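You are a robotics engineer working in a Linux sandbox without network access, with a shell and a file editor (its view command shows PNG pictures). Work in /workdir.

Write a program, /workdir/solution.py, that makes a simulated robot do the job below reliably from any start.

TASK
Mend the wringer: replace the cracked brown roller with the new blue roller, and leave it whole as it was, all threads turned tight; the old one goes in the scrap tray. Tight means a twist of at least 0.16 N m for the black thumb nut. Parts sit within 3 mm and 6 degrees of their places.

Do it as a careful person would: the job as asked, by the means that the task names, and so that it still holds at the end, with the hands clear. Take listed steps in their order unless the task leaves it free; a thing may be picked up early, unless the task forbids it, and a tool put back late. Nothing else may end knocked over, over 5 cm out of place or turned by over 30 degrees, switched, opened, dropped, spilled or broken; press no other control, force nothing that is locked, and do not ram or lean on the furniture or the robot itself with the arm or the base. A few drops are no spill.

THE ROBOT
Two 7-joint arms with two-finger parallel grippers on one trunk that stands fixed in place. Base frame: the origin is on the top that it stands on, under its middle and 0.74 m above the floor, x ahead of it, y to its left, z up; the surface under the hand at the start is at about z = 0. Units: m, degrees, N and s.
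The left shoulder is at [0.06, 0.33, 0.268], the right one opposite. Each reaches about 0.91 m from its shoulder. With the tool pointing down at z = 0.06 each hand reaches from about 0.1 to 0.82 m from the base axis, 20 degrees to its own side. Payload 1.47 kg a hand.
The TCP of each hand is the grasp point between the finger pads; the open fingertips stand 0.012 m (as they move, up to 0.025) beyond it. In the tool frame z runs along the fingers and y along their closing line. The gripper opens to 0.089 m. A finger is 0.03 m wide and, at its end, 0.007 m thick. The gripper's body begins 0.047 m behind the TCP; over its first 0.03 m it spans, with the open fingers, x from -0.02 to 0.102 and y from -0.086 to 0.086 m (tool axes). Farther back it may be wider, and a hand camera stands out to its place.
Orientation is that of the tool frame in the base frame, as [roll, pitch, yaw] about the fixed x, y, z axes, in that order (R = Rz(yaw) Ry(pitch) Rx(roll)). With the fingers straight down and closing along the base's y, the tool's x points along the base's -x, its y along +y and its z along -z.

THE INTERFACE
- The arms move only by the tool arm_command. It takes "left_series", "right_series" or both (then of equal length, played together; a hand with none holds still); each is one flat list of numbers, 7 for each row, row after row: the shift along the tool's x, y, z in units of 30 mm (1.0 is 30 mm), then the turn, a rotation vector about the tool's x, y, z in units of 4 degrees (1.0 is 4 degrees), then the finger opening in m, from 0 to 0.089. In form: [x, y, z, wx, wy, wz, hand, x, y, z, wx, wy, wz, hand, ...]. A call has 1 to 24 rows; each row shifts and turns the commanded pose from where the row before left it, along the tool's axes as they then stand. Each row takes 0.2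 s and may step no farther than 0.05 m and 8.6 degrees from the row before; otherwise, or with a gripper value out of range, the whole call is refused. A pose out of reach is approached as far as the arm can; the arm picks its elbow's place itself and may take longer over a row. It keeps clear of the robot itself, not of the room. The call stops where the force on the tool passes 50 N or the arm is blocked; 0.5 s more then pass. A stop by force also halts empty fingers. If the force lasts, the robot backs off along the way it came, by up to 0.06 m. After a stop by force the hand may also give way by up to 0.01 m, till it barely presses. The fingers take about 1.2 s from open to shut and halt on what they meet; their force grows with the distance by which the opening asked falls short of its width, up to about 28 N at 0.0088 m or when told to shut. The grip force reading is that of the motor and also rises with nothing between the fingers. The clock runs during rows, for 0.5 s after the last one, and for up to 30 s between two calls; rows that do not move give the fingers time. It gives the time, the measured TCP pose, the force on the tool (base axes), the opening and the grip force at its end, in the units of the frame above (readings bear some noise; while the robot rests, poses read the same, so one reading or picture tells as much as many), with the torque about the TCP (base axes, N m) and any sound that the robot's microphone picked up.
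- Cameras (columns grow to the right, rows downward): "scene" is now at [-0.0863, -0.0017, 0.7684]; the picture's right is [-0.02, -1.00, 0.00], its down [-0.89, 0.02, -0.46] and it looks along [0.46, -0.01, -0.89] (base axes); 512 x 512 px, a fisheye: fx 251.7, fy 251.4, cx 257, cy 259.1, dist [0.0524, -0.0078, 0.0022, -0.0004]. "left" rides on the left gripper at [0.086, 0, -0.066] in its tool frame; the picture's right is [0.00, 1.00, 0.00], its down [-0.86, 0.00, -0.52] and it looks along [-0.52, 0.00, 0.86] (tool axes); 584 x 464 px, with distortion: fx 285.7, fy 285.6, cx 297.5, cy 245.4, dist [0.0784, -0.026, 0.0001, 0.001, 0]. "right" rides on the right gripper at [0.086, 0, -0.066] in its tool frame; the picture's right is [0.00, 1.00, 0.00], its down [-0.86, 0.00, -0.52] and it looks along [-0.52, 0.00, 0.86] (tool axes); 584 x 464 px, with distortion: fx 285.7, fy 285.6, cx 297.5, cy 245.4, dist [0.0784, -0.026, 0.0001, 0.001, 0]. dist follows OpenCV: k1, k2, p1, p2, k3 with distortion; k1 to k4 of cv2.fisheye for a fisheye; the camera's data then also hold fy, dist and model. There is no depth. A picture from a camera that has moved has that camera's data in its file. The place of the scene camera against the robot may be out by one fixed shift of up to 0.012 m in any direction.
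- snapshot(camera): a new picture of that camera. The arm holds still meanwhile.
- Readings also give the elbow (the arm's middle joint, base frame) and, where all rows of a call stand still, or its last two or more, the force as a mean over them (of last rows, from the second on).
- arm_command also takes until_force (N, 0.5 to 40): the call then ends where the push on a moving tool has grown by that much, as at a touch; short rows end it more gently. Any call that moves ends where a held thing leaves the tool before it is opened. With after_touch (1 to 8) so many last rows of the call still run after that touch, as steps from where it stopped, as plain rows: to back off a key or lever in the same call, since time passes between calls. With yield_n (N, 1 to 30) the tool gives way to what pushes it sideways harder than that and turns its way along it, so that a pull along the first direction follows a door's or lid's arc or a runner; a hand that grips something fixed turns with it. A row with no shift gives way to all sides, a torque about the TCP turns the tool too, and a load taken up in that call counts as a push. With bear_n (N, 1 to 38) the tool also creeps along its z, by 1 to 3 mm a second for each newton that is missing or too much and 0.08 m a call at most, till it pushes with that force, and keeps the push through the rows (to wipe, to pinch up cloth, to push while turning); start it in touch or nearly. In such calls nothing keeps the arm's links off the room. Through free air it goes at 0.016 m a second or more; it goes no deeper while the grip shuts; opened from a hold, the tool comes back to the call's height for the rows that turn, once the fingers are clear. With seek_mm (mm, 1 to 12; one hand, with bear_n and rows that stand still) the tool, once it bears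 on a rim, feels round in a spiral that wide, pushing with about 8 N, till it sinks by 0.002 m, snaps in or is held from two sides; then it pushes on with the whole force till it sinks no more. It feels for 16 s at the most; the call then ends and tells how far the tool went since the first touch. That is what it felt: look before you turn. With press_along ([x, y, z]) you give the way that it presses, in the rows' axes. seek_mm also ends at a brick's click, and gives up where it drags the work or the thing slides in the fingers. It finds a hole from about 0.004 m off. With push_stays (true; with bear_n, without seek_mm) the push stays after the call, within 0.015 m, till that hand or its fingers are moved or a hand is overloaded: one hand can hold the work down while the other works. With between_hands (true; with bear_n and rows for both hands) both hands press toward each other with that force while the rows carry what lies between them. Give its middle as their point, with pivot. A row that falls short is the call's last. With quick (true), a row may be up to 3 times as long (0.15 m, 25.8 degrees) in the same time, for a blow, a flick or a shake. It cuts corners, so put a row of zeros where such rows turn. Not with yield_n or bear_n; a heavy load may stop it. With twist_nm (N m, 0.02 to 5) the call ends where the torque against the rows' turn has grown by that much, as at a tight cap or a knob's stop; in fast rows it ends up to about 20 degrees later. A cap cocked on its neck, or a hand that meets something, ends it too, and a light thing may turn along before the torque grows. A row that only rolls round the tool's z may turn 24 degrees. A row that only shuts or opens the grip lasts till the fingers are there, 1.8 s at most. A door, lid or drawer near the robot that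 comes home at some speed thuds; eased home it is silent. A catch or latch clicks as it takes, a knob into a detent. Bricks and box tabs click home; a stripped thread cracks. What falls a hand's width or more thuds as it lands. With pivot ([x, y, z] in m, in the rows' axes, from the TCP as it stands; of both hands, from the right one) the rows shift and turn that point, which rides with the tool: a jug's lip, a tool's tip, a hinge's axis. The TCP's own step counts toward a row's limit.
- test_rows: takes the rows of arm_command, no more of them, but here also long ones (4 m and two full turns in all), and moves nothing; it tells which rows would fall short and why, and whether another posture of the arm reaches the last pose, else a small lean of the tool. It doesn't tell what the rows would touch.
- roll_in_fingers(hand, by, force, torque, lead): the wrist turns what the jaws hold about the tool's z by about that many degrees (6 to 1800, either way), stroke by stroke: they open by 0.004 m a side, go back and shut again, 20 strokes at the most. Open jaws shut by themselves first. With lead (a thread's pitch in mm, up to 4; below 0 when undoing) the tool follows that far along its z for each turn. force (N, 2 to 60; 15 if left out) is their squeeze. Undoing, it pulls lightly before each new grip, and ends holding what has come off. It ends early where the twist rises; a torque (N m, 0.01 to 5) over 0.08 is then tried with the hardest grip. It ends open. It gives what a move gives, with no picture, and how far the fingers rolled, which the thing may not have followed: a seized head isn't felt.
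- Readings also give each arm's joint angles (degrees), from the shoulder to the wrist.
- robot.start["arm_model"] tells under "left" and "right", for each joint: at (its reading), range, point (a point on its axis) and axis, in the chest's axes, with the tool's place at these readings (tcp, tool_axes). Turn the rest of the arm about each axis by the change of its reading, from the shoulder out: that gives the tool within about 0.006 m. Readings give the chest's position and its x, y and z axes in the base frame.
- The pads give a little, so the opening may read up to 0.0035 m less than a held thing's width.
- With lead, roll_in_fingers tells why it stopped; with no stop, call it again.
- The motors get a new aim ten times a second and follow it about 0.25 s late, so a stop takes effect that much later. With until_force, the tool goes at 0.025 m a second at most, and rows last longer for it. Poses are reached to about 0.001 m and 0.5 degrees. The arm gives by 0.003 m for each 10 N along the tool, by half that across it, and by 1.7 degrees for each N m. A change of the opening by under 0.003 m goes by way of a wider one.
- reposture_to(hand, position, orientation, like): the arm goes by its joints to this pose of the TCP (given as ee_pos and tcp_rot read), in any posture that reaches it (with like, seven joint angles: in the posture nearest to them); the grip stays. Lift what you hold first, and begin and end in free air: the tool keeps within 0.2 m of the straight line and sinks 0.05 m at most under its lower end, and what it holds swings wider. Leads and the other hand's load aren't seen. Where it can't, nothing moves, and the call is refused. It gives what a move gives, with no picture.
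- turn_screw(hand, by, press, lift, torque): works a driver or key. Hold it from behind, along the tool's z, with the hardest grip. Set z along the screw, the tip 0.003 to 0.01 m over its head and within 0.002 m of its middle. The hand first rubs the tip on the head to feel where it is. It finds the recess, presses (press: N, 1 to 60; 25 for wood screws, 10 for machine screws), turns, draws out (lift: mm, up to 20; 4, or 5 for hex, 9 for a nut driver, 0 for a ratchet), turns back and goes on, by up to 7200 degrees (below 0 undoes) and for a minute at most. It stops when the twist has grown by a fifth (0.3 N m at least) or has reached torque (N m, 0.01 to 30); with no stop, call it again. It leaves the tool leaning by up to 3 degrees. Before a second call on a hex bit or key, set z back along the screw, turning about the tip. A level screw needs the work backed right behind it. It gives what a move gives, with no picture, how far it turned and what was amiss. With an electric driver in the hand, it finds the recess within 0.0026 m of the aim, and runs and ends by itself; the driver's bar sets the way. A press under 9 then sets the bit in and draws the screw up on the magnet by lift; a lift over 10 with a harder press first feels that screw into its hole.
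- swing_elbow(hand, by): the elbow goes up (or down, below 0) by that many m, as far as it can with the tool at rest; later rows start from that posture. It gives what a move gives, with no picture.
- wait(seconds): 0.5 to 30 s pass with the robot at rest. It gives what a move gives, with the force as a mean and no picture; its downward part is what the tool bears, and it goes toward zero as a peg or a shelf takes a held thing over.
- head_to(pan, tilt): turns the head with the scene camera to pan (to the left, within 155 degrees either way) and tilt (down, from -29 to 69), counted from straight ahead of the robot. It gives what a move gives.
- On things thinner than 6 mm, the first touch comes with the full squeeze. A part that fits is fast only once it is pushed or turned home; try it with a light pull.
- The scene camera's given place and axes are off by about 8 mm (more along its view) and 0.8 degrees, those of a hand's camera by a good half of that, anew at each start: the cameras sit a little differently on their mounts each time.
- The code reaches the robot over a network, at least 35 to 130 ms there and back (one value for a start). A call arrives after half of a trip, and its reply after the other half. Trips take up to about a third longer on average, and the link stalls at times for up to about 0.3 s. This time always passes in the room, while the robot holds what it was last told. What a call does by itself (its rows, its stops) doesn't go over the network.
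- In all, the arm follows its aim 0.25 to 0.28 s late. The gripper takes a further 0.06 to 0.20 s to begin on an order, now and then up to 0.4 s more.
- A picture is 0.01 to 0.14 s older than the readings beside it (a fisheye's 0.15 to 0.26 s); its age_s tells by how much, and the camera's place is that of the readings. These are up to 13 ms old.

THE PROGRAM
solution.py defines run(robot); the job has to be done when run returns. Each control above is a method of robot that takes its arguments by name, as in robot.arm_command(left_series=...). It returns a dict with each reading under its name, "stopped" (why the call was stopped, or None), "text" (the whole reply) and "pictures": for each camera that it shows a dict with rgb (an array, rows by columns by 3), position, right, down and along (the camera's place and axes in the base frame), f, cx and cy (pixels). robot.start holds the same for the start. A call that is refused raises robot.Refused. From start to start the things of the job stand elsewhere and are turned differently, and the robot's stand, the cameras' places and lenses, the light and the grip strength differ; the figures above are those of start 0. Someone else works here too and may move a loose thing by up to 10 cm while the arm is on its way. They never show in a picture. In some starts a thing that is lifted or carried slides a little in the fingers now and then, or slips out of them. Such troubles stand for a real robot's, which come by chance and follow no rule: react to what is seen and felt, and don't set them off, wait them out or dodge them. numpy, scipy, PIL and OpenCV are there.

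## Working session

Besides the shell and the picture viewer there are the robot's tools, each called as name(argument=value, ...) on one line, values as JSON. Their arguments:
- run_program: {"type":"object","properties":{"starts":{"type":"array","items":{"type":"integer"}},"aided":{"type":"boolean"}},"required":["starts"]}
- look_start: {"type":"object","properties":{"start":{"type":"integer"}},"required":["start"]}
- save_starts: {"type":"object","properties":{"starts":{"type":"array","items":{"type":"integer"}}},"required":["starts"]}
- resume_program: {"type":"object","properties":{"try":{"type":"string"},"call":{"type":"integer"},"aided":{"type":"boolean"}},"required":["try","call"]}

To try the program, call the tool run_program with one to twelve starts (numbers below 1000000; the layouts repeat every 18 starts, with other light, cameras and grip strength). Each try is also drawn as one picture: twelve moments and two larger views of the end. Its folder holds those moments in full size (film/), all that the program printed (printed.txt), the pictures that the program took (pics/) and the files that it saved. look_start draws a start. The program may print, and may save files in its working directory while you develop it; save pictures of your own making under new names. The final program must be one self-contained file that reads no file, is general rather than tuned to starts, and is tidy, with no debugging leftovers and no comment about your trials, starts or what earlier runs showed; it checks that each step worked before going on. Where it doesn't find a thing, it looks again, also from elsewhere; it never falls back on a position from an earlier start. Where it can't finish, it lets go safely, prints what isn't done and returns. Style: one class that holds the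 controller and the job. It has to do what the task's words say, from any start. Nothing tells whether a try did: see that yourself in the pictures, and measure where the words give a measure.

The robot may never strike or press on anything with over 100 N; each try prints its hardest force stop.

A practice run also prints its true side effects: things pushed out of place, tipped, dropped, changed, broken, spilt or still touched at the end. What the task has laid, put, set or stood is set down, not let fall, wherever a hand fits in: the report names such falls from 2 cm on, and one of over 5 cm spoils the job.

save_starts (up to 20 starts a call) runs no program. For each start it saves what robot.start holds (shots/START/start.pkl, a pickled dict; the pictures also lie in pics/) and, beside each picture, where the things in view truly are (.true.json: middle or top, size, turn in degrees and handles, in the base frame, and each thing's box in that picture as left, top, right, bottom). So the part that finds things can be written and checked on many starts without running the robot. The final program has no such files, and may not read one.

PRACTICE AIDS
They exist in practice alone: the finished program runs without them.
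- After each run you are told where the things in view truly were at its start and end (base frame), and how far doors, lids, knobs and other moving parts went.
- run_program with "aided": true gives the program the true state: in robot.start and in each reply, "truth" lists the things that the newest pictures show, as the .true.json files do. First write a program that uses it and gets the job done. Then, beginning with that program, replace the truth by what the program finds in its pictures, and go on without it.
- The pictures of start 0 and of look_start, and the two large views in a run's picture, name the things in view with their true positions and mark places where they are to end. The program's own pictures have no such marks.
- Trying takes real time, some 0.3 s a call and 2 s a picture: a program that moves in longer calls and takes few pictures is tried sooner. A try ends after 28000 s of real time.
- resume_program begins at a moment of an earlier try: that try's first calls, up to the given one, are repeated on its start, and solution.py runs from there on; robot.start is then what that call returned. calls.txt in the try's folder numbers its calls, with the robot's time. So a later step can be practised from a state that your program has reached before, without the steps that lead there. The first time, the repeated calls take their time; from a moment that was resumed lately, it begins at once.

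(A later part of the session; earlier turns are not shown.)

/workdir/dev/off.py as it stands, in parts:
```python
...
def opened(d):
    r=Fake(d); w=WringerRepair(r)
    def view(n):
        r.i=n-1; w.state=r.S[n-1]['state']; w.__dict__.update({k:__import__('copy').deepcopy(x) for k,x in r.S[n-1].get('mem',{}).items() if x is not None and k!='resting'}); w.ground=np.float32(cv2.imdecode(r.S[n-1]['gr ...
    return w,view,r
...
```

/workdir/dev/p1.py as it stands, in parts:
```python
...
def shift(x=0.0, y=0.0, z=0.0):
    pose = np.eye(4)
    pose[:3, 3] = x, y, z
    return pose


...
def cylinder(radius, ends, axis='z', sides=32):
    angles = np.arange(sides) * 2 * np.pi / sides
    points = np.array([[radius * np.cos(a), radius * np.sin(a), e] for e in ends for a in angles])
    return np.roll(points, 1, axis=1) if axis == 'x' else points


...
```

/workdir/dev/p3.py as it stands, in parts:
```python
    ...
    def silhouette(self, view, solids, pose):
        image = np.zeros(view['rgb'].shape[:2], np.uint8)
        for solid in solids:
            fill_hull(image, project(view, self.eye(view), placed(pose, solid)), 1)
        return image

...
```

```bash
cd /workdir && grep -E "^#" runs/017_start25/log.txt | cut -c1-230 | tail -75
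```

```text
# recognise near spring ([467.7, 127.0, 0.0], 0.0) [('spring', ([469.9, 128.4, 0.0], -124.2), (0.62), (0.69)), ('lying spring', ([471.2, 128.7, 0.0], -94.4), (0.6), (0.58))]
# plan near spring left True ([469.9, 128.4, 37.1], -169.2) [-0.  0. -1.] ([245.1, 174.9, 173.1], -120.0) [-0.  0. -1.]
# confirm near spring ([468.4, 129.4, 0.0], -124.2) 0.43 1.8 0.0
# missed near spring None 0.0303
# match near spring ([467.9, 126.4, 0.0], 0.0) 1.46
# recognise near spring ([467.9, 126.4, 0.0], 0.0) [('spring', ([471.4, 128.0, 0.0], -124.2), (0.57), (0.63)), ('lying spring', ([470.4, 127.7, 0.0], -116.1), (0.52), (0.57))]
# plan near spring left True ([471.4, 128.0, 37.1], -94.2) [-0.  0. -1.] ([245.1, 174.9, 173.1], -60.0) [-0. -0. -1.]
# confirm near spring ([469.4, 126.7, 0.0], -124.2) 0.71 2.4 0.0
# caught True -0.0
# fit in near spring [0. 0.] 19.2 [1.  0.1]
# caught True -0.03
# fit in near spring [0.0012 0.    ] 19.1 [ 1.8 -0.9]
# caught True 0.03
# fit in near spring [-0.0012  0.    ] 18.9 [ 0.8 -0.6]
# caught True -0.01
# fit in near spring [0.     0.0009] 19.3 [ 0.6 -0.2]
# caught True -0.01
# fit in near spring [ 0.     -0.0009] 19.3 [ 1.  -0.8]
# caught True -0.01
# fit in near spring [0.0024 0.    ] 18.9 [ 1.1 -0.9]
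# caught True -0.02
# fit in near spring [-0.0024  0.    ] 19.0 [ 0.6 -0.1]
# caught True -0.02
# fit in near spring [0.0012 0.0009] 19.0 [ 0.6 -0.1]
# caught True -0.04
# fit in near spring [-0.0012 -0.0009] 18.8 [ 1.  -0.8]
# caught True 0.02
# fit in near spring [ 0.0012 -0.0009] 18.9 [0.2 0.8]
# caught True 0.01
# fit in near spring [-0.0012  0.0009] 19.1 [ 0.6 -0.6]
# caught True -0.03
# fit in near spring [0.0036 0.    ] 19.0 [ 1.1 -0. ]
# caught True 0.05
# fit in near spring [-0.0036  0.    ] 19.0 [0.3 0.3]
# set down near spring 5.2 True
# match near spring ([408.0, 92.0, 0.0], 0.0) 1.49
# recognise near spring ([408.0, 92.0, 0.0], 0.0) [('spring', ([409.7, 91.6, 0.0], -90.1), (0.36), (0.64)), ('lying spring', ([411.9, 91.2, 0.0], -44.5), (0.31), (0.48))]
# search near spring 0.2 ([406.0, 94.0, 0.0], 0.0) 1.45
# match near spring ([408.0, 92.0, 0.0], 0.0) 1.52
# recognise near spring ([408.0, 92.0, 0.0], 0.0) [('spring', ([410.4, 91.4, 0.0], -90.1), (0.4), (0.66)), ('lying spring', ([411.8, 90.9, 0.0], -34.7), (0.31), (0.51))]
# search near spring 0.2 ([534.0, -42.0, 0.0], 0.0) 0.83
# match near spring ([534.0, -32.0, 0.0], 0.0) 0.62
# recognise near spring ([534.0, -32.0, 0.0], 0.0) [('lying spring', ([540.2, -32.3, 0.0], -95.7), (0.44), (0.16)), ('spring', ([539.0, -43.0, 0.0], -90.1), (0.41), (0.12))]
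# search near spring 0.68 ([449.1, -330.1, 0.0], 0.0) 0.95
# match near spring ([351.1, -332.1, 0.0], 0.0) 0.55
# match near spring ([355.1, -334.1, 0.0], 0.0) 0.54
# recognise near spring ([355.1, -334.1, 0.0], 0.0) [('lying spring', ([354.9, -323.0, 4.0], -91.2), (0.16), (0.32)), ('spring', ([353.3, -330.1, 0.0], -90.1), (0.14), (0.29))]
# search near spring 0.68 ([533.1, -70.1, 0.0], 0.0) 0.78
# match near spring ([535.1, -26.1, 0.0], 0.0) 0.62
# match near spring ([531.1, -54.1, 0.0], 0.0) 0.64
# recognise near spring ([531.1, -54.1, 0.0], 0.0) [('lying spring', ([534.6, -58.2, 0.0], -96.8), (0.61), (0.27)), ('spring', ([534.7, -57.3, 0.0], -90.1), (0.33), (0.2))]
# search near spring 0.68 ([529.1, -98.1, 0.0], 0.0) 0.77
# match near spring ([523.1, -182.1, 0.0], 0.0) 0.64
# match near spring ([523.1, -178.1, 0.0], 0.0) 0.68
# recognise near spring ([523.1, -178.1, 0.0], 0.0) [('spring', ([520.5, -179.0, 0.0], -90.1), (0.28), (0.13)), ('lying spring', ([526.7, -180.3, 0.0], -24.6), (0.24), (0.17))]
# search near spring 0.68 ([453.1, -242.1, 0.0], 0.0) 0.75
# match near spring ([517.1, -176.1, 0.0], 0.0) 0.72
# match near spring ([521.1, -178.1, 0.0], 0.0) 0.69
# recognise near spring ([521.1, -178.1, 0.0], 0.0) [('lying spring', ([525.7, -180.3, 0.0], -22.1), (0.23), (0.17)), ('spring', ([520.2, -178.8, 0.0], -90.1), (0.26), (0.12))]
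# search near spring 0.35 ([538.0, -14.0, 0.0], 0.0) 0.68
# match near spring ([528.0, -78.0, 0.0], 0.0) 0.65
# match near spring ([530.0, -62.0, 0.0], 0.0) 0.63
# recognise near spring ([530.0, -62.0, 0.0], 0.0) [('lying spring', ([536.3, -59.6, 0.0], -97.1), (0.37), (0.16)), ('spring', ([534.6, -71.8, 0.0], -90.1), (0.4), (0.13))]
# search near spring 0.35 ([518.0, -174.0, 0.0], 0.0) 0.65
# match near spring ([442.0, -242.0, 0.0], 0.0) 0.75
# match near spring ([448.0, -238.0, 0.0], 0.0) 0.57
# recognise near spring ([448.0, -238.0, 0.0], 0.0) [('lying spring', ([448.5, -242.2, 10.0], -81.6), (0.22), (0.35)), ('spring', ([451.5, -235.4, 0.0], -90.1), (0.14), (0.27))]
# search near spring 0.35 ([526.0, -126.0, 0.0], 0.0) 0.6
# match near spring ([522.0, -182.0, 0.0], 0.0) 0.66
# match near spring ([522.0, -178.0, 0.0], 0.0) 0.69
# recognise near spring ([522.0, -178.0, 0.0], 0.0) [('lying spring', ([526.7, -180.6, 0.0], -23.2), (0.24), (0.17)), ('spring', ([520.7, -178.7, 0.0], -90.1), (0.27), (0.12))]
# search near spring 0.35 ([566.0, 218.0, 0.0], 0.0) 0.55
# match near spring ([566.0, 220.0, 0.0], 0.0) 0.49
# recognise near spring ([566.0, 220.0, 0.0], 0.0) [('lying spring', ([570.1, 216.8, 0.0], -97.0), (0.4), (0.17)), ('spring', ([572.9, 223.2, 0.0], -90.1), (0.37), (0.14))]
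# Traceback (most recent call last):
```

```bash
cd /workdir && grep -nE "^#" runs/017_start25/log.txt | cut -c1-250 | sed -n 25,140p | grep -vE "askew|caught|fit in near spring"
```

```text
310:# in tray [[-0.12, 0.001, 0.0], [0.116, 0.001, 0.0]]
326:# match new roller ([426.0, 205.5, 0.0], 108.0) 0.96
327:# recognise new roller ([426.0, 205.5, 0.0], 108.0) [('new roller', ([426.7, 203.8, 0.0], 108.0), (0.94), (0.95))]
329:# plan new roller left True ([426.7, 203.8, 27.0], -72.0) [-0. -0. -1.] ([245.1, 69.9, 109.0], -90.0) [-0. -0. -1.]
333:# confirm new roller ([426.4, 204.2, 0.0], 108.1) 0.91 0.5 0.1
340:# DROPPED new roller ([259.0, 67.9, 159.7], -90.2)
356:# confirm new roller ([248.0, 67.7, 82.0], 91.4) 0.08 3.6 1.4
379:# match new roller ([327.3, 39.7, 0.0], 87.0) 0.94
391:# match new roller ([331.3, 47.7, 0.0], 87.0) 0.94
392:# recognise new roller ([331.3, 47.7, 0.0], 87.0) [('new roller', ([329.5, 44.9, 0.0], 86.3), (0.72), (0.95))]
404:# match new roller ([329.5, 48.9, 0.0], 87.0) 0.96
405:# recognise new roller ([329.5, 48.9, 0.0], 87.0) [('new roller', ([329.3, 44.8, 0.0], 86.3), (0.72), (0.95))]
407:# plan new roller left True ([333.9, 48.7, 34.8], -89.5) [-0.28 -0.24 -0.93] ([245.1, 74.0, 117.4], -90.0) [ 0.   -0.26 -0.97]
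411:# confirm new roller ([329.6, 44.5, 0.0], 86.6) 0.82 0.4 0.3
414:# missed new roller stopped in row 11 (left hand): the force on the tool changed by as much as was asked; the commanded pose now lies on the row's line, as far along as the tool got 0.0559
428:# match new roller ([329.3, 48.8, 0.0], 87.0) 0.96
429:# recognise new roller ([329.3, 48.8, 0.0], 87.0) [('new roller', ([329.6, 44.8, 0.0], 86.1), (0.73), (0.95))]
431:# plan new roller left True ([333.5, 59.6, 40.8], -93.9) [-0.14  0.01 -0.99] ([245.1, 84.9, 123.0], -90.0) [-0. -0. -1.]
435:# confirm new roller ([329.3, 44.4, 0.0], 86.6) 0.77 0.5 0.5
438:# missed new roller stopped in row 11 (left hand): the force on the tool changed by as much as was asked; the commanded pose now lies on the row's line, as far along as the tool got 0.0563
452:# match new roller ([329.6, 48.8, 0.0], 87.0) 0.96
453:# recognise new roller ([329.6, 48.8, 0.0], 87.0) [('new roller', ([329.4, 45.0, 0.0], 86.2), (0.71), (0.96))]
455:# plan new roller left True ([334.4, 55.5, 34.8], 82.0) [-0.25  0.28 -0.93] ([245.1, 80.8, 117.4], 90.0) [-0.    0.26 -0.97]
459:# confirm new roller ([328.9, 44.5, 0.0], 85.8) 0.79 0.8 0.4
463:# missed new roller stopped in row 10 (left hand): the force on the tool changed by as much as was asked; the commanded pose now lies on the row's line, as far along as the tool got 0.056
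477:# match new roller ([329.4, 45.0, 0.0], 87.0) 0.96
478:# recognise new roller ([329.4, 45.0, 0.0], 87.0) [('new roller', ([329.6, 44.7, 0.0], 86.2), (0.71), (0.95))]
480:# plan new roller left True ([333.6, 59.5, 40.8], -93.8) [-0.14  0.01 -0.99] ([245.1, 84.9, 123.0], -90.0) [-0. -0. -1.]
484:# confirm new roller ([329.3, 44.6, 0.0], 86.6) 0.83 0.4 0.4
488:# missed new roller stopped in row 11 (left hand): the force on the tool changed by as much as was asked; the commanded pose now lies on the row's line, as far along as the tool got 0.0556
502:# match new roller ([329.6, 48.7, 0.0], 87.0) 0.96
503:# recognise new roller ([329.6, 48.7, 0.0], 87.0) [('new roller', ([329.6, 44.8, 0.0], 86.1), (0.72), (0.95))]
505:# plan new roller left True ([334.6, 55.3, 34.8], 81.9) [-0.25  0.28 -0.93] ([245.1, 80.8, 117.4], 90.0) [-0.    0.26 -0.97]
509:# confirm new roller ([329.3, 45.3, 0.0], 86.0) 0.82 0.6 0.1
512:# missed new roller stopped in row 10 (left hand): the force on the tool changed by as much as was asked; the commanded pose now lies on the row's line, as far along as the tool got 0.056
526:# match new roller ([329.6, 48.8, 0.0], 87.0) 0.96
527:# recognise new roller ([329.6, 48.8, 0.0], 87.0) [('new roller', ([329.8, 44.8, 0.0], 86.1), (0.72), (0.95))]
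529:# plan new roller left True ([333.8, 59.6, 40.8], -93.9) [-0.14  0.01 -0.99] ([245.1, 84.9, 123.0], -90.0) [-0. -0. -1.]
533:# confirm new roller ([329.2, 44.6, 0.0], 86.6) 0.83 0.7 0.5
541:# DROPPED new roller ([243.3, 87.3, 166.2], -90.7)
555:# confirm new roller ([249.2, 70.4, 82.0], 91.4) 0.05 4.2 1.4
578:# match new roller ([325.0, 69.3, 0.0], 90.0) 0.96
579:# recognise new roller ([325.0, 69.3, 0.0], 90.0) [('new roller', ([326.8, 72.1, 0.0], 88.7), (0.81), (0.96))]
591:# match new roller ([326.8, 72.1, 0.0], 90.0) 0.96
592:# recognise new roller ([326.8, 72.1, 0.0], 90.0) [('new roller', ([326.7, 71.9, 0.0], 88.6), (0.77), (0.96))]
594:# plan new roller left True ([330.8, 56.8, 35.4], 88.6) [-0.28  0.01 -0.96] ([245.1, 54.9, 118.0], 90.0) [ 0.  0. -1.]
598:# confirm new roller ([326.8, 72.5, 0.0], 87.8) 0.89 0.6 0.8
617:# fit in new roller [0. 0.] -0.2 [-0.  -0.7]
633:# confirm new roller ([244.6, 69.6, 82.0], -90.5) 0.8 0.6 0.5
645:# match near bearing ([384.5, 79.2, 0.0], 0.0) 1.79
646:# recognise near bearing ([384.5, 79.2, 0.0], 0.0) [('edgewise bearing', ([386.0, 82.8, 0.0], -124.2), (0.91), (0.88)), ('lying bearing', ([386.1, 82.9, 0.0], -123.8), (0.84), (0.88))]
647:# steel near bearing 0.03
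659:# match near spring ([472.0, 126.8, 0.0], 0.0) 1.5
672:# match near spring ([468.0, 126.8, 0.0], 0.0) 1.46
673:# recognise near spring ([468.0, 126.8, 0.0], 0.0) [('spring', ([469.7, 129.0, 0.0], -124.2), (0.69), (0.65)), ('lying spring', ([469.6, 129.0, 0.0], -93.8), (0.55), (0.59))]
686:# plan near bearing left False ([386.0, 82.8, 32.5], -49.2) [-0. -0. -1.] ([430.0, 230.0, 32.5], -19.2) [-0. -0. -1.]
692:# confirm near bearing ([385.7, 83.0, 0.0], -124.5) 0.89 0.3 0.4
702:# set down near bearing -0.1 True
716:# match near bearing ([430.1, 235.1, 0.0], 0.0) 1.74
717:# recognise near bearing ([430.1, 235.1, 0.0], 0.0) [('edgewise bearing', ([430.9, 235.7, 0.0], -90.2), (0.83), (0.88)), ('lying bearing', ([430.8, 235.6, 0.0], -89.0), (0.76), (0.86))]
719:# plan near bearing left True ([430.9, 227.2, 30.5], -90.2) [ 0.    0.26 -0.97] ([437.9, 243.6, 28.0], -120.2) [-0.44 -0.75 -0.5 ]
723:# confirm near bearing ([431.0, 233.0, 0.0], -89.3) 0.8 2.7 0.9
738:# set down near bearing 20.9 True
741:# DROPPED near bearing ([408.7, 170.1, 77.2], -120.2)
768:# match near bearing ([394.8, 173.7, 0.0], 0.0) 1.67
769:# recognise near bearing ([394.8, 173.7, 0.0], 0.0) [('edgewise bearing', ([396.2, 176.3, 0.0], -122.5), (0.86), (0.88)), ('lying bearing', ([396.2, 176.2, 0.0], -121.4), (0.86), (0.87))]
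781:# match near bearing ([394.2, 172.3, 0.0], 0.0) 1.67
782:# recognise near bearing ([394.2, 172.3, 0.0], 0.0) [('edgewise bearing', ([396.4, 176.5, 0.0], -120.1), (0.83), (0.87)), ('lying bearing', ([396.3, 176.3, 0.0], -124.3), (0.84), (0.84))]
794:# plan near bearing left False ([396.4, 176.5, 32.5], -15.1) [-0. -0. -1.] ([410.0, 70.0, 32.5], -75.1) [-0. -0. -1.]
798:# confirm near bearing ([397.6, 176.7, 0.0], -120.1) 0.75 1.2 0.0
808:# set down near bearing 0.2 True
824:# match near bearing ([415.4, 69.1, 0.0], 0.0) 1.79
825:# recognise near bearing ([415.4, 69.1, 0.0], 0.0) [('edgewise bearing', ([416.1, 68.8, 0.0], 176.2), (0.86), (0.88)), ('lying bearing', ([416.1, 68.9, 0.0], 176.6), (0.83), (0.87))]
837:# plan near bearing left False ([416.1, 68.8, 32.5], -93.8) [-0.  0. -1.] ([470.0, 10.0, 32.5], -153.8) [-0.  0. -1.]
841:# confirm near bearing ([416.2, 69.2, 0.0], 176.8) 0.93 0.4 0.6
850:# set down near bearing 0.1 True
867:# match near bearing ([425.3, 81.7, 0.0], 0.0) 1.76
880:# match near bearing ([425.3, 83.7, 0.0], 0.0) 1.74
881:# recognise near bearing ([425.3, 83.7, 0.0], 0.0) [('edgewise bearing', ([425.4, 84.0, 0.0], 117.2), (0.85), (0.91)), ('lying bearing', ([425.4, 84.1, 0.0], 116.9), (0.8), (0.89))]
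883:# plan near bearing left True ([421.5, 91.6, 30.5], 117.2) [ 0.12 -0.23 -0.97] ([449.2, 34.3, 28.0], 87.2) [ 0.04  0.86 -0.5 ]
888:# confirm near bearing ([424.8, 86.0, 0.0], 115.9) 0.91 2.1 1.3
894:# set down near bearing 1.6 True
910:# match near bearing ([449.3, 46.9, 0.0], 0.0) 1.71
911:# recognise near bearing ([449.3, 46.9, 0.0], 0.0) [('bearing', ([449.7, 47.0, 0.0], 177.2), (0.88), (0.9)), ('edgewise bearing', ([450.1, 49.4, 0.0], 15.1), (0.6), (0.66))]
913:# plan near bearing left True ([449.1, 35.3, 33.7], 87.2) [ 0.03  0.53 -0.85] ([256.7, 174.9, 141.7], -180.0) [-0.53 -0.   -0.85]
918:# confirm near bearing ([449.0, 45.3, 0.0], 175.0) 0.89 1.9 2.2
942:# fit in near bearing [0. 0.] 0.5 [ 0.2 -0. ]
960:# confirm near bearing ([245.1, 175.1, 108.0], -91.6) 0.59 0.2 1.6
973:# match near spring ([467.7, 127.0, 0.0], 0.0) 1.47
974:# recognise near spring ([467.7, 127.0, 0.0], 0.0) [('spring', ([469.9, 128.4, 0.0], -124.2), (0.62), (0.69)), ('lying spring', ([471.2, 128.7, 0.0], -94.4), (0.6), (0.58))]
976:# plan near spring left True ([469.9, 128.4, 37.1], -169.2) [-0.  0. -1.] ([245.1, 174.9, 173.1], -120.0) [-0.  0. -1.]
981:# confirm near spring ([468.4, 129.4, 0.0], -124.2) 0.43 1.8 0.0
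988:# missed near spring None 0.0303
1004:# match near spring ([467.9, 126.4, 0.0], 0.0) 1.46
1005:# recognise near spring ([467.9, 126.4, 0.0], 0.0) [('spring', ([471.4, 128.0, 0.0], -124.2), (0.57), (0.63)), ('lying spring', ([470.4, 127.7, 0.0], -116.1), (0.52), (0.57))]
1007:# plan near spring left True ([471.4, 128.0, 37.1], -94.2) [-0.  0. -1.] ([245.1, 174.9, 173.1], -60.0) [-0. -0. -1.]
1011:# confirm near spring ([469.4, 126.7, 0.0], -124.2) 0.71 2.4 0.0
```

```bash
cd /workdir && sed -n 648,674p runs/017_start25/log.txt | cut -c1-260; cat dev/snaps.py dev/off.py
```

```text
1108.8 l glide<travel<hover [0.386, 0.0833, 0.1001] [-179.9, 0.0, -37.1] F [1.1, 0.2, 0.3] T [0.0, -0.01, 0.03] w 0.0888 0.1 [32, 0, 5, 140, 0, 40, 0]  
1113.6 l glide<round_about<locate [0.3865, 0.0824, 0.1081] [-179.9, -0.3, -157.2] F [0.3, 0.3, 0.0] T [-0.01, 0.0, 0.02] w 0.0888 0.1 [30, 0, 7, 139, 1, 41, -121]  
  snap 87 left look<round_about<locate<check_spring
  true [('bearing', [0.383, 0.078, 0.012], 147.0, 90), ('bearing', [0.385, 0.011, 0.021], -3.0, 0)]
1119.2 l glide<round_about<locate [0.3869, 0.0833, 0.0873] [180.0, 0.0, -3.6] F [0.6, 0.1, 0.0] T [-0.03, 0.03, -0.01] w 0.0888 0.1 [32, 2, 5, 140, 0, 38, 34]  
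1122.5 l glide<round_about<locate [0.3856, 0.0826, 0.079] [179.9, 0.0, 83.2] F [0.1, -0.6, 0.0] T [-0.01, 0.02, 0.0] w 0.0888 0.1 [34, 3, 3, 141, 0, 36, 121]  
  snap 88 left look<round_about<locate<check_spring
  true [('bearing', [0.383, 0.078, 0.012], 147.0, 90), ('bearing', [0.385, 0.011, 0.021], -3.0, 0)]
1127.4 l glide<round_about<locate [0.3862, 0.0823, 0.1005] [180.0, 0.0, -37.7] F [0.2, -0.6, 0.4] T [0.02, 0.03, 0.01] w 0.0888 0.1 [30, 0, 8, 140, 0, 40, 0]  
  snap 89 left look<round_about<locate<check_spring
  true [('bearing', [0.383, 0.078, 0.012], 147.0, 90), ('bearing', [0.385, 0.011, 0.021], -3.0, 0)]
# match near spring ([472.0, 126.8, 0.0], 0.0) 1.5
1131.4 l glide<travel<hover [0.472, 0.1275, 0.2759] [-180.0, 0.3, -25.9] F [-0.6, -1.1, -0.3] T [0.02, -0.03, 0.01] w 0.0888 0.0 [29, -3, -3, 113, 0, 71, 0]  
1136.9 l glide<round_about<locate [0.4658, 0.1306, 0.2755] [-179.7, 0.0, -141.1] F [-0.3, -0.6, 0.8] T [-0.02, -0.03, -0.04] w 0.0888 0.0 [36, -5, -10, 115, -1, 70, -114]  
1137.8 l glide<round_about<locate [0.4717, 0.1279, 0.2871] [-179.7, 0.1, -146.1] F [0.0, -0.6, -0.8] T [0.01, 0.0, 0.02] w 0.0888 0.1 [36, -4, -10, 112, -1, 72, -119]  
  snap 90 left look<round_about<locate<check_spring
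  true [('umb nut', [0.469, 0.13, 0.014], -94.0, 90), ('bearing', [0.383, 0.078, 0.012], 147.0, 90)]
1143.3 l glide<round_about<locate [0.4713, 0.1275, 0.2997] [-179.7, 0.2, 7.0] F [0.1, -0.1, -0.2] T [0.01, 0.01, 0.02] w 0.0888 0.0 [30, -4, -3, 109, 0, 75, 34]  
1146.7 l glide<round_about<locate [0.4708, 0.1268, 0.3126] [-179.8, -0.2, 93.7] F [0.2, 0.4, 0.2] T [0.03, 0.02, -0.01] w 0.0888 0.1 [26, -4, 0, 107, 0, 77, 120]  
  snap 91 left look<round_about<locate<check_spring
  true [('umb nut', [0.469, 0.13, 0.014], -94.0, 90), ('bearing', [0.383, 0.078, 0.012], 147.0, 90)]
1151.5 l glide<round_about<locate [0.4723, 0.1271, 0.2747] [-179.8, -0.2, -26.5] F [-0.2, -0.2, -0.5] T [-0.02, 0.03, 0.0] w 0.0888 0.0 [28, -4, -2, 113, 0, 70, 0]  
  snap 92 left look<round_about<locate<check_spring
  true [('umb nut', [0.469, 0.13, 0.014], -94.0, 90), ('bearing', [0.383, 0.078, 0.012], 147.0, 90)]
# match near spring ([468.0, 126.8, 0.0], 0.0) 1.46
# recognise near spring ([468.0, 126.8, 0.0], 0.0) [('spring', ([469.7, 129.0, 0.0], -124.2), (0.69), (0.65)), ('lying spring', ([469.6, 129.0, 0.0], -93.8), (0.55), (0.59))]
1156.5 l glide<travel<hover [0.3864, 0.0816, 0.1193] [-179.9, 0.0, -36.9] F [0.4, 0.1, -0.4] T [-0.01, 0.0, 0.0] w 0.0888 0.1 [32, -2, 5, 139, 0, 43, 0]  
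import pickle, cv2, numpy as np, glob, sys
def load(d):
    out=[]
    with open(d+'/snaps.pkl','rb') as f:
        while True:
            try: s=pickle.load(f)
            except EOFError: break
            s['pic']['rgb']=cv2.imdecode(s['pic'].pop('png'),1); out.append(s)
    return out
def sheet(ims,cols,sc,out='/tmp/m.png'):
    ims=[cv2.resize(i,None,fx=sc,fy=sc,interpolation=cv2.INTER_AREA if sc<1 else cv2.INTER_CUBIC) for i in ims]
    h=max(i.shape[0] for i in ims); w=max(i.shape[1] for i in ims)
    W=np.zeros((h*((len(ims)+cols-1)//cols),w*cols,3),np.uint8)
    for k,i in enumerate(ims): W[k//cols*h:k//cols*h+i.shape[0],k%cols*w:k%cols*w+i.shape[1]]=i if i.ndim==3 else i[...,None]
    cv2.imwrite(out,W[:,:,::-1])
if __name__=='__main__':
    S=load(sys.argv[1]); idx=[int(a) for a in sys.argv[4:]] or range(1,len(S)+1)
    ims=[]
    for i in idx:
        im=S[i-1]['pic']['rgb'].copy(); cv2.putText(im,'%d %s'%(i,'<'.join(S[i-1]['who'][1:3])),(5,22),0,0.7,(255,0,0),2); ims.append(im)
    sheet(ims,int(sys.argv[2]),float(sys.argv[3]))
import sys, os, time, glob, pickle
sys.path.insert(0,'/workdir/dev')
from snaps import load, sheet
src=''.join(open('/workdir/dev/%s.py'%n).read() for n in ('p1','p1b','p2','p3','p4','p5') if os.path.exists('/workdir/dev/%s.py'%n))
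exec(compile(src,'main','exec'))
def note(*a): print('#',*[str(x).replace('np.float32','').replace('np.float64','') for x in a])
class Fake:
    class Refused(Exception): pass
    def __init__(s,d): s.start=pickle.load(open(d+'/start.pkl','rb')); s.S=load(d); s.i=0
    def snapshot(s,camera): x=s.S[s.i]; return dict(x['state'],pictures={x['camera']:x['pic']})
def opened(d):
    r=Fake(d); w=WringerRepair(r)
    def view(n):
        r.i=n-1; w.state=r.S[n-1]['state']; w.__dict__.update({k:__import__('copy').deepcopy(x) for k,x in r.S[n-1].get('mem',{}).items() if x is not None and k!='resting'}); w.ground=np.float32(cv2.imdecode(r.S[n-1]['ground'],0))/500 if 'ground' in r.S[n-1] else w.ground; v=w.look(r.S[n-1]['camera']); v['truth']=r.S[n-1]['state'].get('truth'); v['who']=r.S[n-1]['who']; v['tool']=w.tool(v['camera']) if v['camera']!='scene' else None; return v
    return w,view,r
def truths(r,name):
    return [t for s in [r.start]+[x['state'] for x in r.S] for t in s.get('truth') or [] if t['name']==name]
def draw(w,v,kind,pose,size=None,sc=3):
    im=v['rgb'].copy(); im[~w.unhidden(v)]//=2; im[~w.unhidden(v),0]+=40
    p,n,f,wt=w.edges(v,MODELS[kind],pose,3); px=project(v,w.eye(v),placed(pose,p))
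    im=cv2.resize(im,None,fx=sc,fy=sc,interpolation=cv2.INTER_CUBIC)
    for a,b,c in zip(px,f,wt):
        cv2.circle(im,tuple(np.round((a+.5)*sc-.5).astype(int)),1,(255,0,0),-1)
        if c>.3: cv2.circle(im,tuple(np.round((b+.5)*sc-.5).astype(int)),1,(0,255,0),-1)
    if size:
        c=np.nan_to_num(project(v,w.eye(v),placed(pose,np.concatenate(MODELS[kind].outlined).mean(0))),nan=200)
        im=cv2.getRectSubPix(im,(size*sc,size*sc),tuple(c*sc))
    return im
def fmt(T): return np.round(T[:3,3]*1000,1).tolist(), round(float(bearing_of(T[:3,0])),1)
def rechart(w,view,n):
    V=[view(i) for i in range(1,9)]; view(n); keep=dict(w.poses); m=dict(w.mount); c=set(w.calibrated)
    view(10); w.mount={k:np.eye(4) for k in w.mount}; w.poses={k:w.poses[k] for k in ('wringer','tray','new roller')}; w.chart(V)
    return view(n)
```

```bash
cd /workdir && python3 dev/snaps.py runs/017_start25 3 0.9 87 88 89 90 91 92; grep -n "spring" runs/017_start25/log.txt | grep true | head -5 | cut -c1-200; grep -l "recognise.*spring" runs/*/log.txt
```

```text
352:  true [(' roller', [0.282, 0.057, 0.081], -102.0, 104), (' spring', [0.344, 0.044, 0.011], -30.0, 97)]
355:  true [(' roller', [0.282, 0.057, 0.081], -102.0, 104), (' spring', [0.344, 0.044, 0.011], -30.0, 97)]
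360:  true [(' roller', [0.282, 0.057, 0.081], -102.0, 104), (' spring', [0.344, 0.044, 0.011], -30.0, 97)]
364:  true [(' roller', [0.282, 0.057, 0.081], -102.0, 104), (' spring', [0.344, 0.044, 0.011], -30.0, 97)]
367:  true [(' roller', [0.282, 0.057, 0.081], -102.0, 104), (' spring', [0.344, 0.044, 0.011], -30.0, 97)]
runs/017_start25/log.txt
```

View /tmp/m.png

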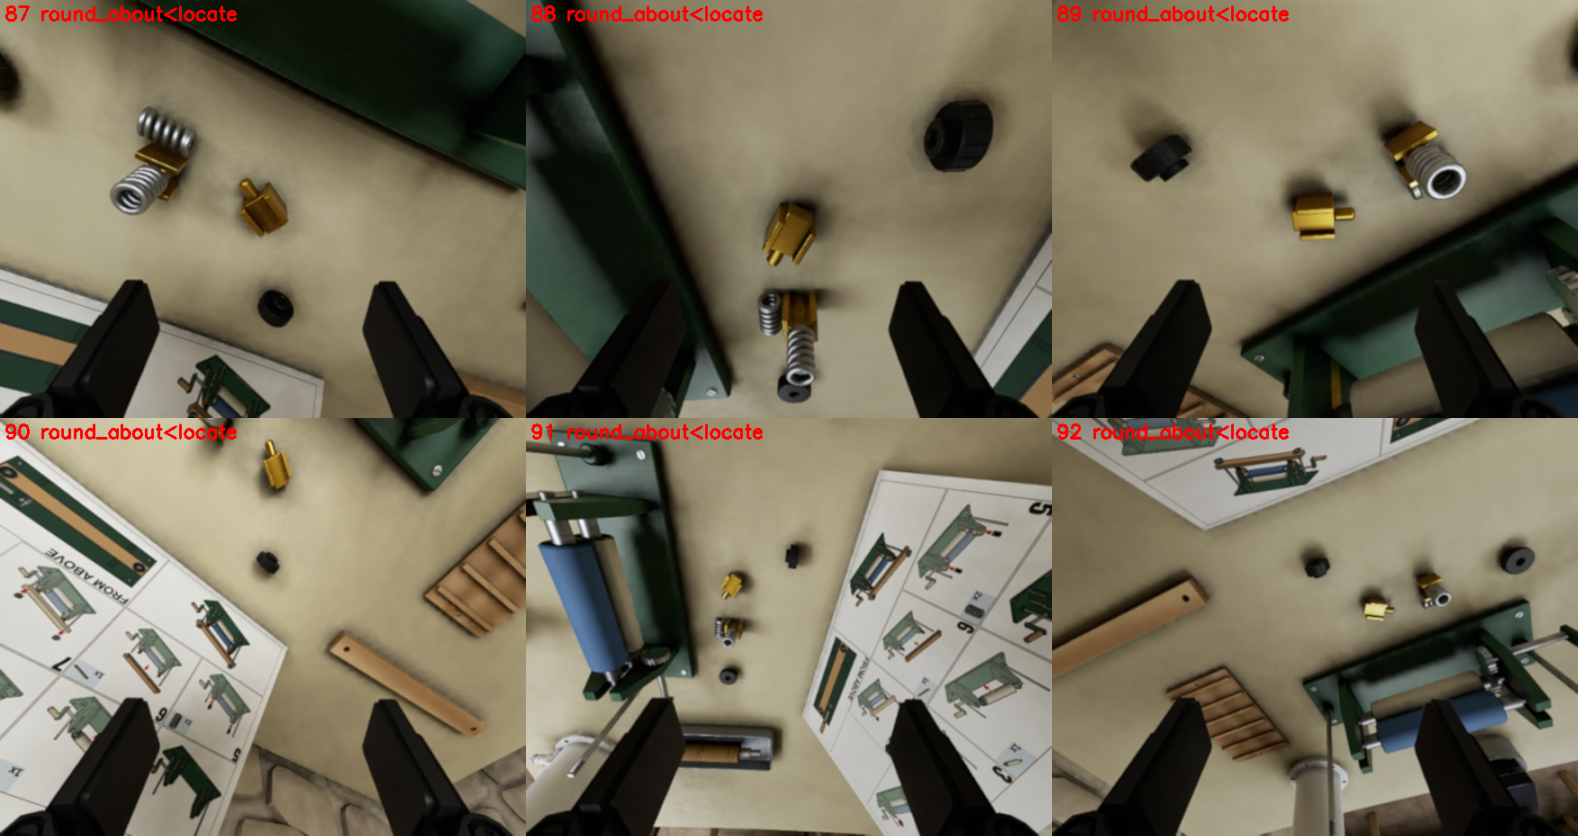

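```bash
cd /workdir && grep -H "DROPPED" runs/01[1-7]_*/log.txt | sed 's/runs\///; s/\/log.txt:# DROPPED//' | cut -c1-100; cat > dev/t25.py <<'EOF'
exec(open('/workdir/dev/off.py').read())
w,view,r=opened('/workdir/runs/017_start25')
S=r.S
for n in (87,88,89,90,91,92):
    v=view(n)
    print(n,[(t['name'],t['centre'],t['yaw'],t['tilt']) for t in v['truth'] if 'centre' in t and any(k in t['name'] for k in ('spring','nut'))])
    for nm,c,rad in (('spring',[0.364,0.009,0.009],0.008),('nut',[0.469,0.13,0.015],0.01),('nut up',[0.385,-0.07,0.012],0.01)):
        m=w.silhouette(v,[cylinder(rad,(-0.004,0.004))],shift(*c))>0
        if m.sum(): print('   ',nm,m.sum(),np.round(np.percentile(v['tones'][...,2][m],[10,30,50,70,90]),2),np.round(np.median(v['tones'][m],0),2))
EOF
python3 dev/t25.py
```

```text
011_start18 old roller ([411.2, -109.1, 153.4], -94.8)
011_start19 far bearing ([287.0, 204.5, 168.8], 179.7)
011_start22 far nut ([326.7, -120.8, 190.0], -25.7)
012_start100 bar ([424.6, 610.2, 329.9], 115.4)
012_start100 bar ([225.9, 325.1, 251.5], 89.9)
012_start19 far bearing ([208.0, 215.1, 167.4], -179.9)
012_start25 old roller ([245.3, 69.8, 160.6], -90.0)
017_start18 new roller ([203.2, 138.8, 190.1], -144.1)
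017_start23 near bearing ([184.3, 126.0, 173.8], -0.3)
017_start23 near bearing ([541.8, 348.3, 50.6], -163.1)
017_start25 new roller ([259.0, 67.9, 159.7], -90.2)
017_start25 new roller ([243.3, 87.3, 166.2], -90.7)
017_start25 near bearing ([408.7, 170.1, 77.2], -120.2)
017_start29 far nut ([197.6, 48.9, 172.2], -107.5)
87 [('pressure spring', [0.362, 0.009, 0.009], -5.0, 90), ('pressure spring', [0.385, 0.011, 0.043], -7.0, 0), ('black thumb nut', [0.469, 0.13, 0.014], -94.0, 90), ('black thumb nut', [0.37, -0.09, 0.009], 47.0, 0)]
    spring 933 [-1.61 -1.26 -0.97 -0.53  0.06] [-0.02  0.11 -0.97]
    nut 603 [-2.39 -2.29 -2.16 -1.95 -1.67] [-0.03  0.16 -2.16]
    nut up 1698 [-0.81 -0.15 -0.01  0.1   0.2 ] [ 0.   -0.01 -0.01]
88 [('pressure spring', [0.362, 0.009, 0.009], -5.0, 90), ('pressure spring', [0.385, 0.011, 0.043], -7.0, 0), ('black thumb nut', [0.469, 0.13, 0.014], -94.0, 90), ('black thumb nut', [0.37, -0.09, 0.009], 47.0, 0)]
    spring 549 [-1.57 -1.17 -0.83 -0.49  0.03] [-0.01  0.11 -0.83]
    nut 2494 [-2.38 -2.23 -1.9  -1.72 -1.55] [-0.02  0.16 -1.9 ]
    nut up 577 [-1.06 -0.46 -0.24 -0.07  0.05] [-0.03  0.1  -0.24]
89 [('pressure spring', [0.362, 0.009, 0.009], -5.0, 90), ('pressure spring', [0.385, 0.011, 0.043], -7.0, 0), ('black thumb nut', [0.469, 0.13, 0.014], -94.0, 90), ('black thumb nut', [0.37, -0.09, 0.009], 47.0, 0)]
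    spring 870 [-1.69 -0.64 -0.49 -0.36  0.15] [-0.02  0.08 -0.49]
    nut 1581 [-1.91 -1.76 -1.53 -1.36 -0.42] [-0.02  0.18 -1.53]
    nut up 1924 [-0.98 -0.27 -0.05 -0.01  0.04] [ 0.01 -0.01 -0.05]
90 [('pressure spring', [0.385, 0.011, 0.043], -7.0, 0), ('black thumb nut', [0.469, 0.13, 0.014], -94.0, 90), ('black thumb nut', [0.37, -0.09, 0.009], 47.0, 0)]
    nut 298 [-1.76 -1.6  -1.49 -1.36 -1.07] [-0.02  0.15 -1.49]
91 [('pressure spring', [0.362, 0.009, 0.009], -5.0, 90), ('pressure spring', [0.385, 0.011, 0.043], -7.0, 0), ('black thumb nut', [0.469, 0.13, 0.014], -94.0, 90), ('black thumb nut', [0.37, -0.09, 0.009], 47.0, 0)]
    spring 138 [-1.12 -0.86 -0.57 -0.34 -0.18] [ 0.04 -0.09 -0.57]
    nut 263 [-1.91 -1.65 -1.49 -1.36 -0.74] [-0.01  0.08 -1.49]
    nut up 162 [-1.87 -1.   -0.57 -0.26 -0.1 ] [ 0.03 -0.04 -0.57]
92 [('pressure spring', [0.362, 0.009, 0.009], -5.0, 90), ('pressure spring', [0.385, 0.011, 0.043], -7.0, 0), ('black thumb nut', [0.469, 0.13, 0.014], -94.0, 90), ('black thumb nut', [0.37, -0.09, 0.009], 47.0, 0)]
    spring 205 [-0.9  -0.82 -0.62 -0.38 -0.09] [ 0.   -0.01 -0.62]
    nut 307 [-1.99 -1.66 -1.29 -1.06 -0.91] [-0.01  0.12 -1.29]
    nut up 412 [-2.15 -1.11 -0.38 -0.16 -0.06] [ 0.02 -0.03 -0.38]
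```

```bash
cd /workdir && grep -nE "^#|blocked" runs/017_start23/log.txt | cut -c1-260 | awk '/DROPPED/{f=1} f' | cut -c1-250 | head -50
```

```text
767:# DROPPED near bearing ([184.3, 126.0, 173.8], -0.3)
794:# match near bearing ([210.1, 108.0, 0.0], 0.0) 1.47
795:# recognise near bearing ([210.1, 108.0, 0.0], 0.0) [('edgewise bearing', ([213.4, 108.3, 0.0], -12.5), (0.67), (0.68)), ('lying bearing', ([213.0, 108.5, 0.0], -12.7), (0.63), (0.67))]
796:# steel near bearing 0.51
808:# match near bearing ([211.4, 108.3, 0.0], 0.0) 1.47
809:# recognise near bearing ([211.4, 108.3, 0.0], 0.0) [('edgewise bearing', ([213.6, 108.6, 0.0], -10.6), (0.72), (0.66)), ('lying bearing', ([213.4, 108.5, 0.0], -14.9), (0.66), (0.69))]
810:# steel near bearing 0.48
822:# plan near bearing left False ([205.4, 105.7, 30.6], -160.6) [ 0.4   0.14 -0.91] ([558.6, 350.7, 30.6], 4.4) [-0.42 -0.03 -0.91]
828:# confirm near bearing ([215.0, 108.0, 0.0], -12.2) 0.85 1.6 1.6
843:# set down near bearing -1.5 True
859:# match near bearing ([550.7, 349.7, 0.0], 0.0) 1.5
860:# recognise near bearing ([550.7, 349.7, 0.0], 0.0) [('edgewise bearing', ([551.4, 350.0, 0.0], -175.6), (0.86), (0.72)), ('lying bearing', ([550.9, 350.0, 0.0], -174.5), (0.71), (0.71))]
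861:# steel near bearing 0.59
863:# plan near bearing left True ([542.9, 349.3, 30.5], -175.6) [ 0.26  0.02 -0.97] ([534.3, 348.8, 28.0], 4.4) [ 0.86  0.07 -0.5 ]
868:# confirm near bearing ([549.3, 349.9, 0.0], -176.3) 0.85 2.1 0.7
876:# DROPPED near bearing ([541.8, 348.3, 50.6], -163.1)
902:# match near bearing ([553.7, 348.0, 0.0], 0.0) 1.49
903:# recognise near bearing ([553.7, 348.0, 0.0], 0.0) [('edgewise bearing', ([554.5, 348.8, 0.0], -172.3), (0.88), (0.72)), ('lying bearing', ([554.2, 348.8, 0.0], -172.0), (0.75), (0.72))]
904:# steel near bearing 0.67
916:# match near bearing ([554.5, 348.8, 0.0], 0.0) 1.51
917:# recognise near bearing ([554.5, 348.8, 0.0], 0.0) [('edgewise bearing', ([554.5, 348.8, 0.0], -172.1), (0.87), (0.74)), ('lying bearing', ([554.2, 348.8, 0.0], -169.8), (0.73), (0.73))]
918:# steel near bearing 0.66
920:# plan near bearing left True ([546.1, 347.6, 30.5], -172.1) [ 0.26  0.04 -0.97] ([534.4, 347.8, 28.0], 7.9) [ 0.86  0.12 -0.5 ]
925:# confirm near bearing ([552.5, 348.5, 0.0], -172.9) 0.85 2.0 0.8
935:1587.5 l carry<deliver<attempt [0.5359, 0.3513, 0.0511] [179.0, -59.0, 8.3] F [0.3, 0.2, -1.4] T [0.0, 0.05, -0.02] w 0.0239 28.4 [82, 50, -68, 147, 174, 39, -122] ft hand): the arm was blocked; the commanded pose  
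936:1588.5 l settle<set_down<deliver [0.5387, 0.3535, 0.0549] [178.5, -59.1, 8.8] F [0.0, -0.5, -1.2] T [-0.03, 0.04, 0.02] w 0.0239 28.3 [82, 51, -69, 147, 173, 39, -120] ft hand): the arm was blocked (forearm on somethin 
937:1589.4 l settle<set_down<deliver [0.5403, 0.357, 0.0591] [178.3, -59.8, 9.6] F [0.1, 0.8, -1.0] T [-0.04, 0.05, 0.04] w 0.0239 27.8 [83, 52, -70, 147, 173, 39, -118] ft hand): the arm was blocked (forearm on somethin 
938:1590.4 l settle<set_down<deliver [0.54, 0.3618, 0.0631] [177.6, -60.8, 11.2] F [0.7, 1.0, 0.3] T [0.01, 0.01, -0.04] w 0.0239 28.4 [83, 53, -71, 147, 174, 39, -118] ft hand): the arm was blocked (forearm on somethin 
939:1591.3 l settle<set_down<deliver [0.5406, 0.3624, 0.0643] [177.6, -61.0, 11.4] F [0.4, -0.1, -1.7] T [-0.01, 0.02, 0.0] w 0.0239 28.0 [83, 53, -71, 147, 174, 39, -118] ft hand): the arm was blocked (forearm on somethin 
940:1592.4 l set_down<deliver<attempt [0.54, 0.3649, 0.065] [177.4, -61.3, 12.0] F [0.7, -0.1, -0.8] T [0.0, 0.03, -0.04] w 0.0239 27.8 [83, 53, -71, 148, 175, 39, -118] ft hand): the arm was blocked (forearm on somethin 
941:1593.4 l set_down<deliver<attempt [0.5403, 0.3673, 0.0661] [177.0, -61.7, 12.9] F [-0.1, 0.0, -0.8] T [0.01, -0.02, 0.02] w 0.0239 27.9 [83, 54, -71, 148, 176, 39, -118] ft hand): the arm was blocked; the commanded pose  
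942:# set down near bearing 37.8 True
947:# set down near bearing 1.6 True
950:# Traceback (most recent call last):
```

```bash
cd /workdir && cat dev/t22.py dev/t24.py
```

```text
exec(open('/workdir/dev/off.py').read())
ims=[]
for d in ['012_start18','012_start100','012_start25','012_start116','011_start22','011_start29','012_start19','012_start105','011_start20']:
    w,view,r=opened('runs/'+d)
    V=[view(i) for i in range(1,9)]; view(10); w.mount={k:np.eye(4) for k in w.mount}; w.poses={k:w.poses[k] for k in ('wringer','tray','new roller')}; w.chart(V)
    im=np.uint8(np.dstack([np.minimum(w.ground*800,255),w.table*90+(w.ground==0)*60,w.footprints(w.poses,0)*1200]))
    ims.append(np.ascontiguousarray(np.rot90(im[:,:],1)[:,::-1]))
sheet(ims,3,1.2)
exec(open('/workdir/dev/off.py').read())
ims=[]
for d,k in (('23',0),('23',5),('29',0),('29',1),('18',1),('27',0),('32',0),('20',1)):
    w,view,r=opened('runs/017_start'+d)
    n=[s['n'] for s in r.S if 'askew' in s['who']][k]
    v=view(n); pose=v['tool']@w.held[2]; part=MODELS['bearing']
    im=cv2.resize(v['rgb'],None,fx=3,fy=3,interpolation=cv2.INTER_CUBIC)
    for s in part.solids:
        px=(project(v,w.eye(v),placed(pose,s))+.5)*3-.5
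        cv2.polylines(im,[cv2.convexHull(px.astype(np.int32))],True,(255,0,0),1)
    c=(project(v,w.eye(v),placed(pose,[0,0,0.035]))*3).astype(int); sl=np.s_[c[1]-170:c[1]+210,c[0]-130:c[0]+130]
    ims.append(im[sl])
    m=np.dstack([colour_mask(v['tones'],'brass')*255,colour_mask(v['tones'],'steel')*160,~w.unhidden(v)*200]).astype(np.uint8)
    ims.append(cv2.resize(m,None,fx=3,fy=3,interpolation=cv2.INTER_NEAREST)[sl])
    print(d,w.brass_shift(v,pose),fmt(pose),[(t['centre'],t['tilt']) for t in v['truth'] if 'bearing' in t['name'] and t['centre'][2]>0.14])
sheet(ims,8,0.75)
```

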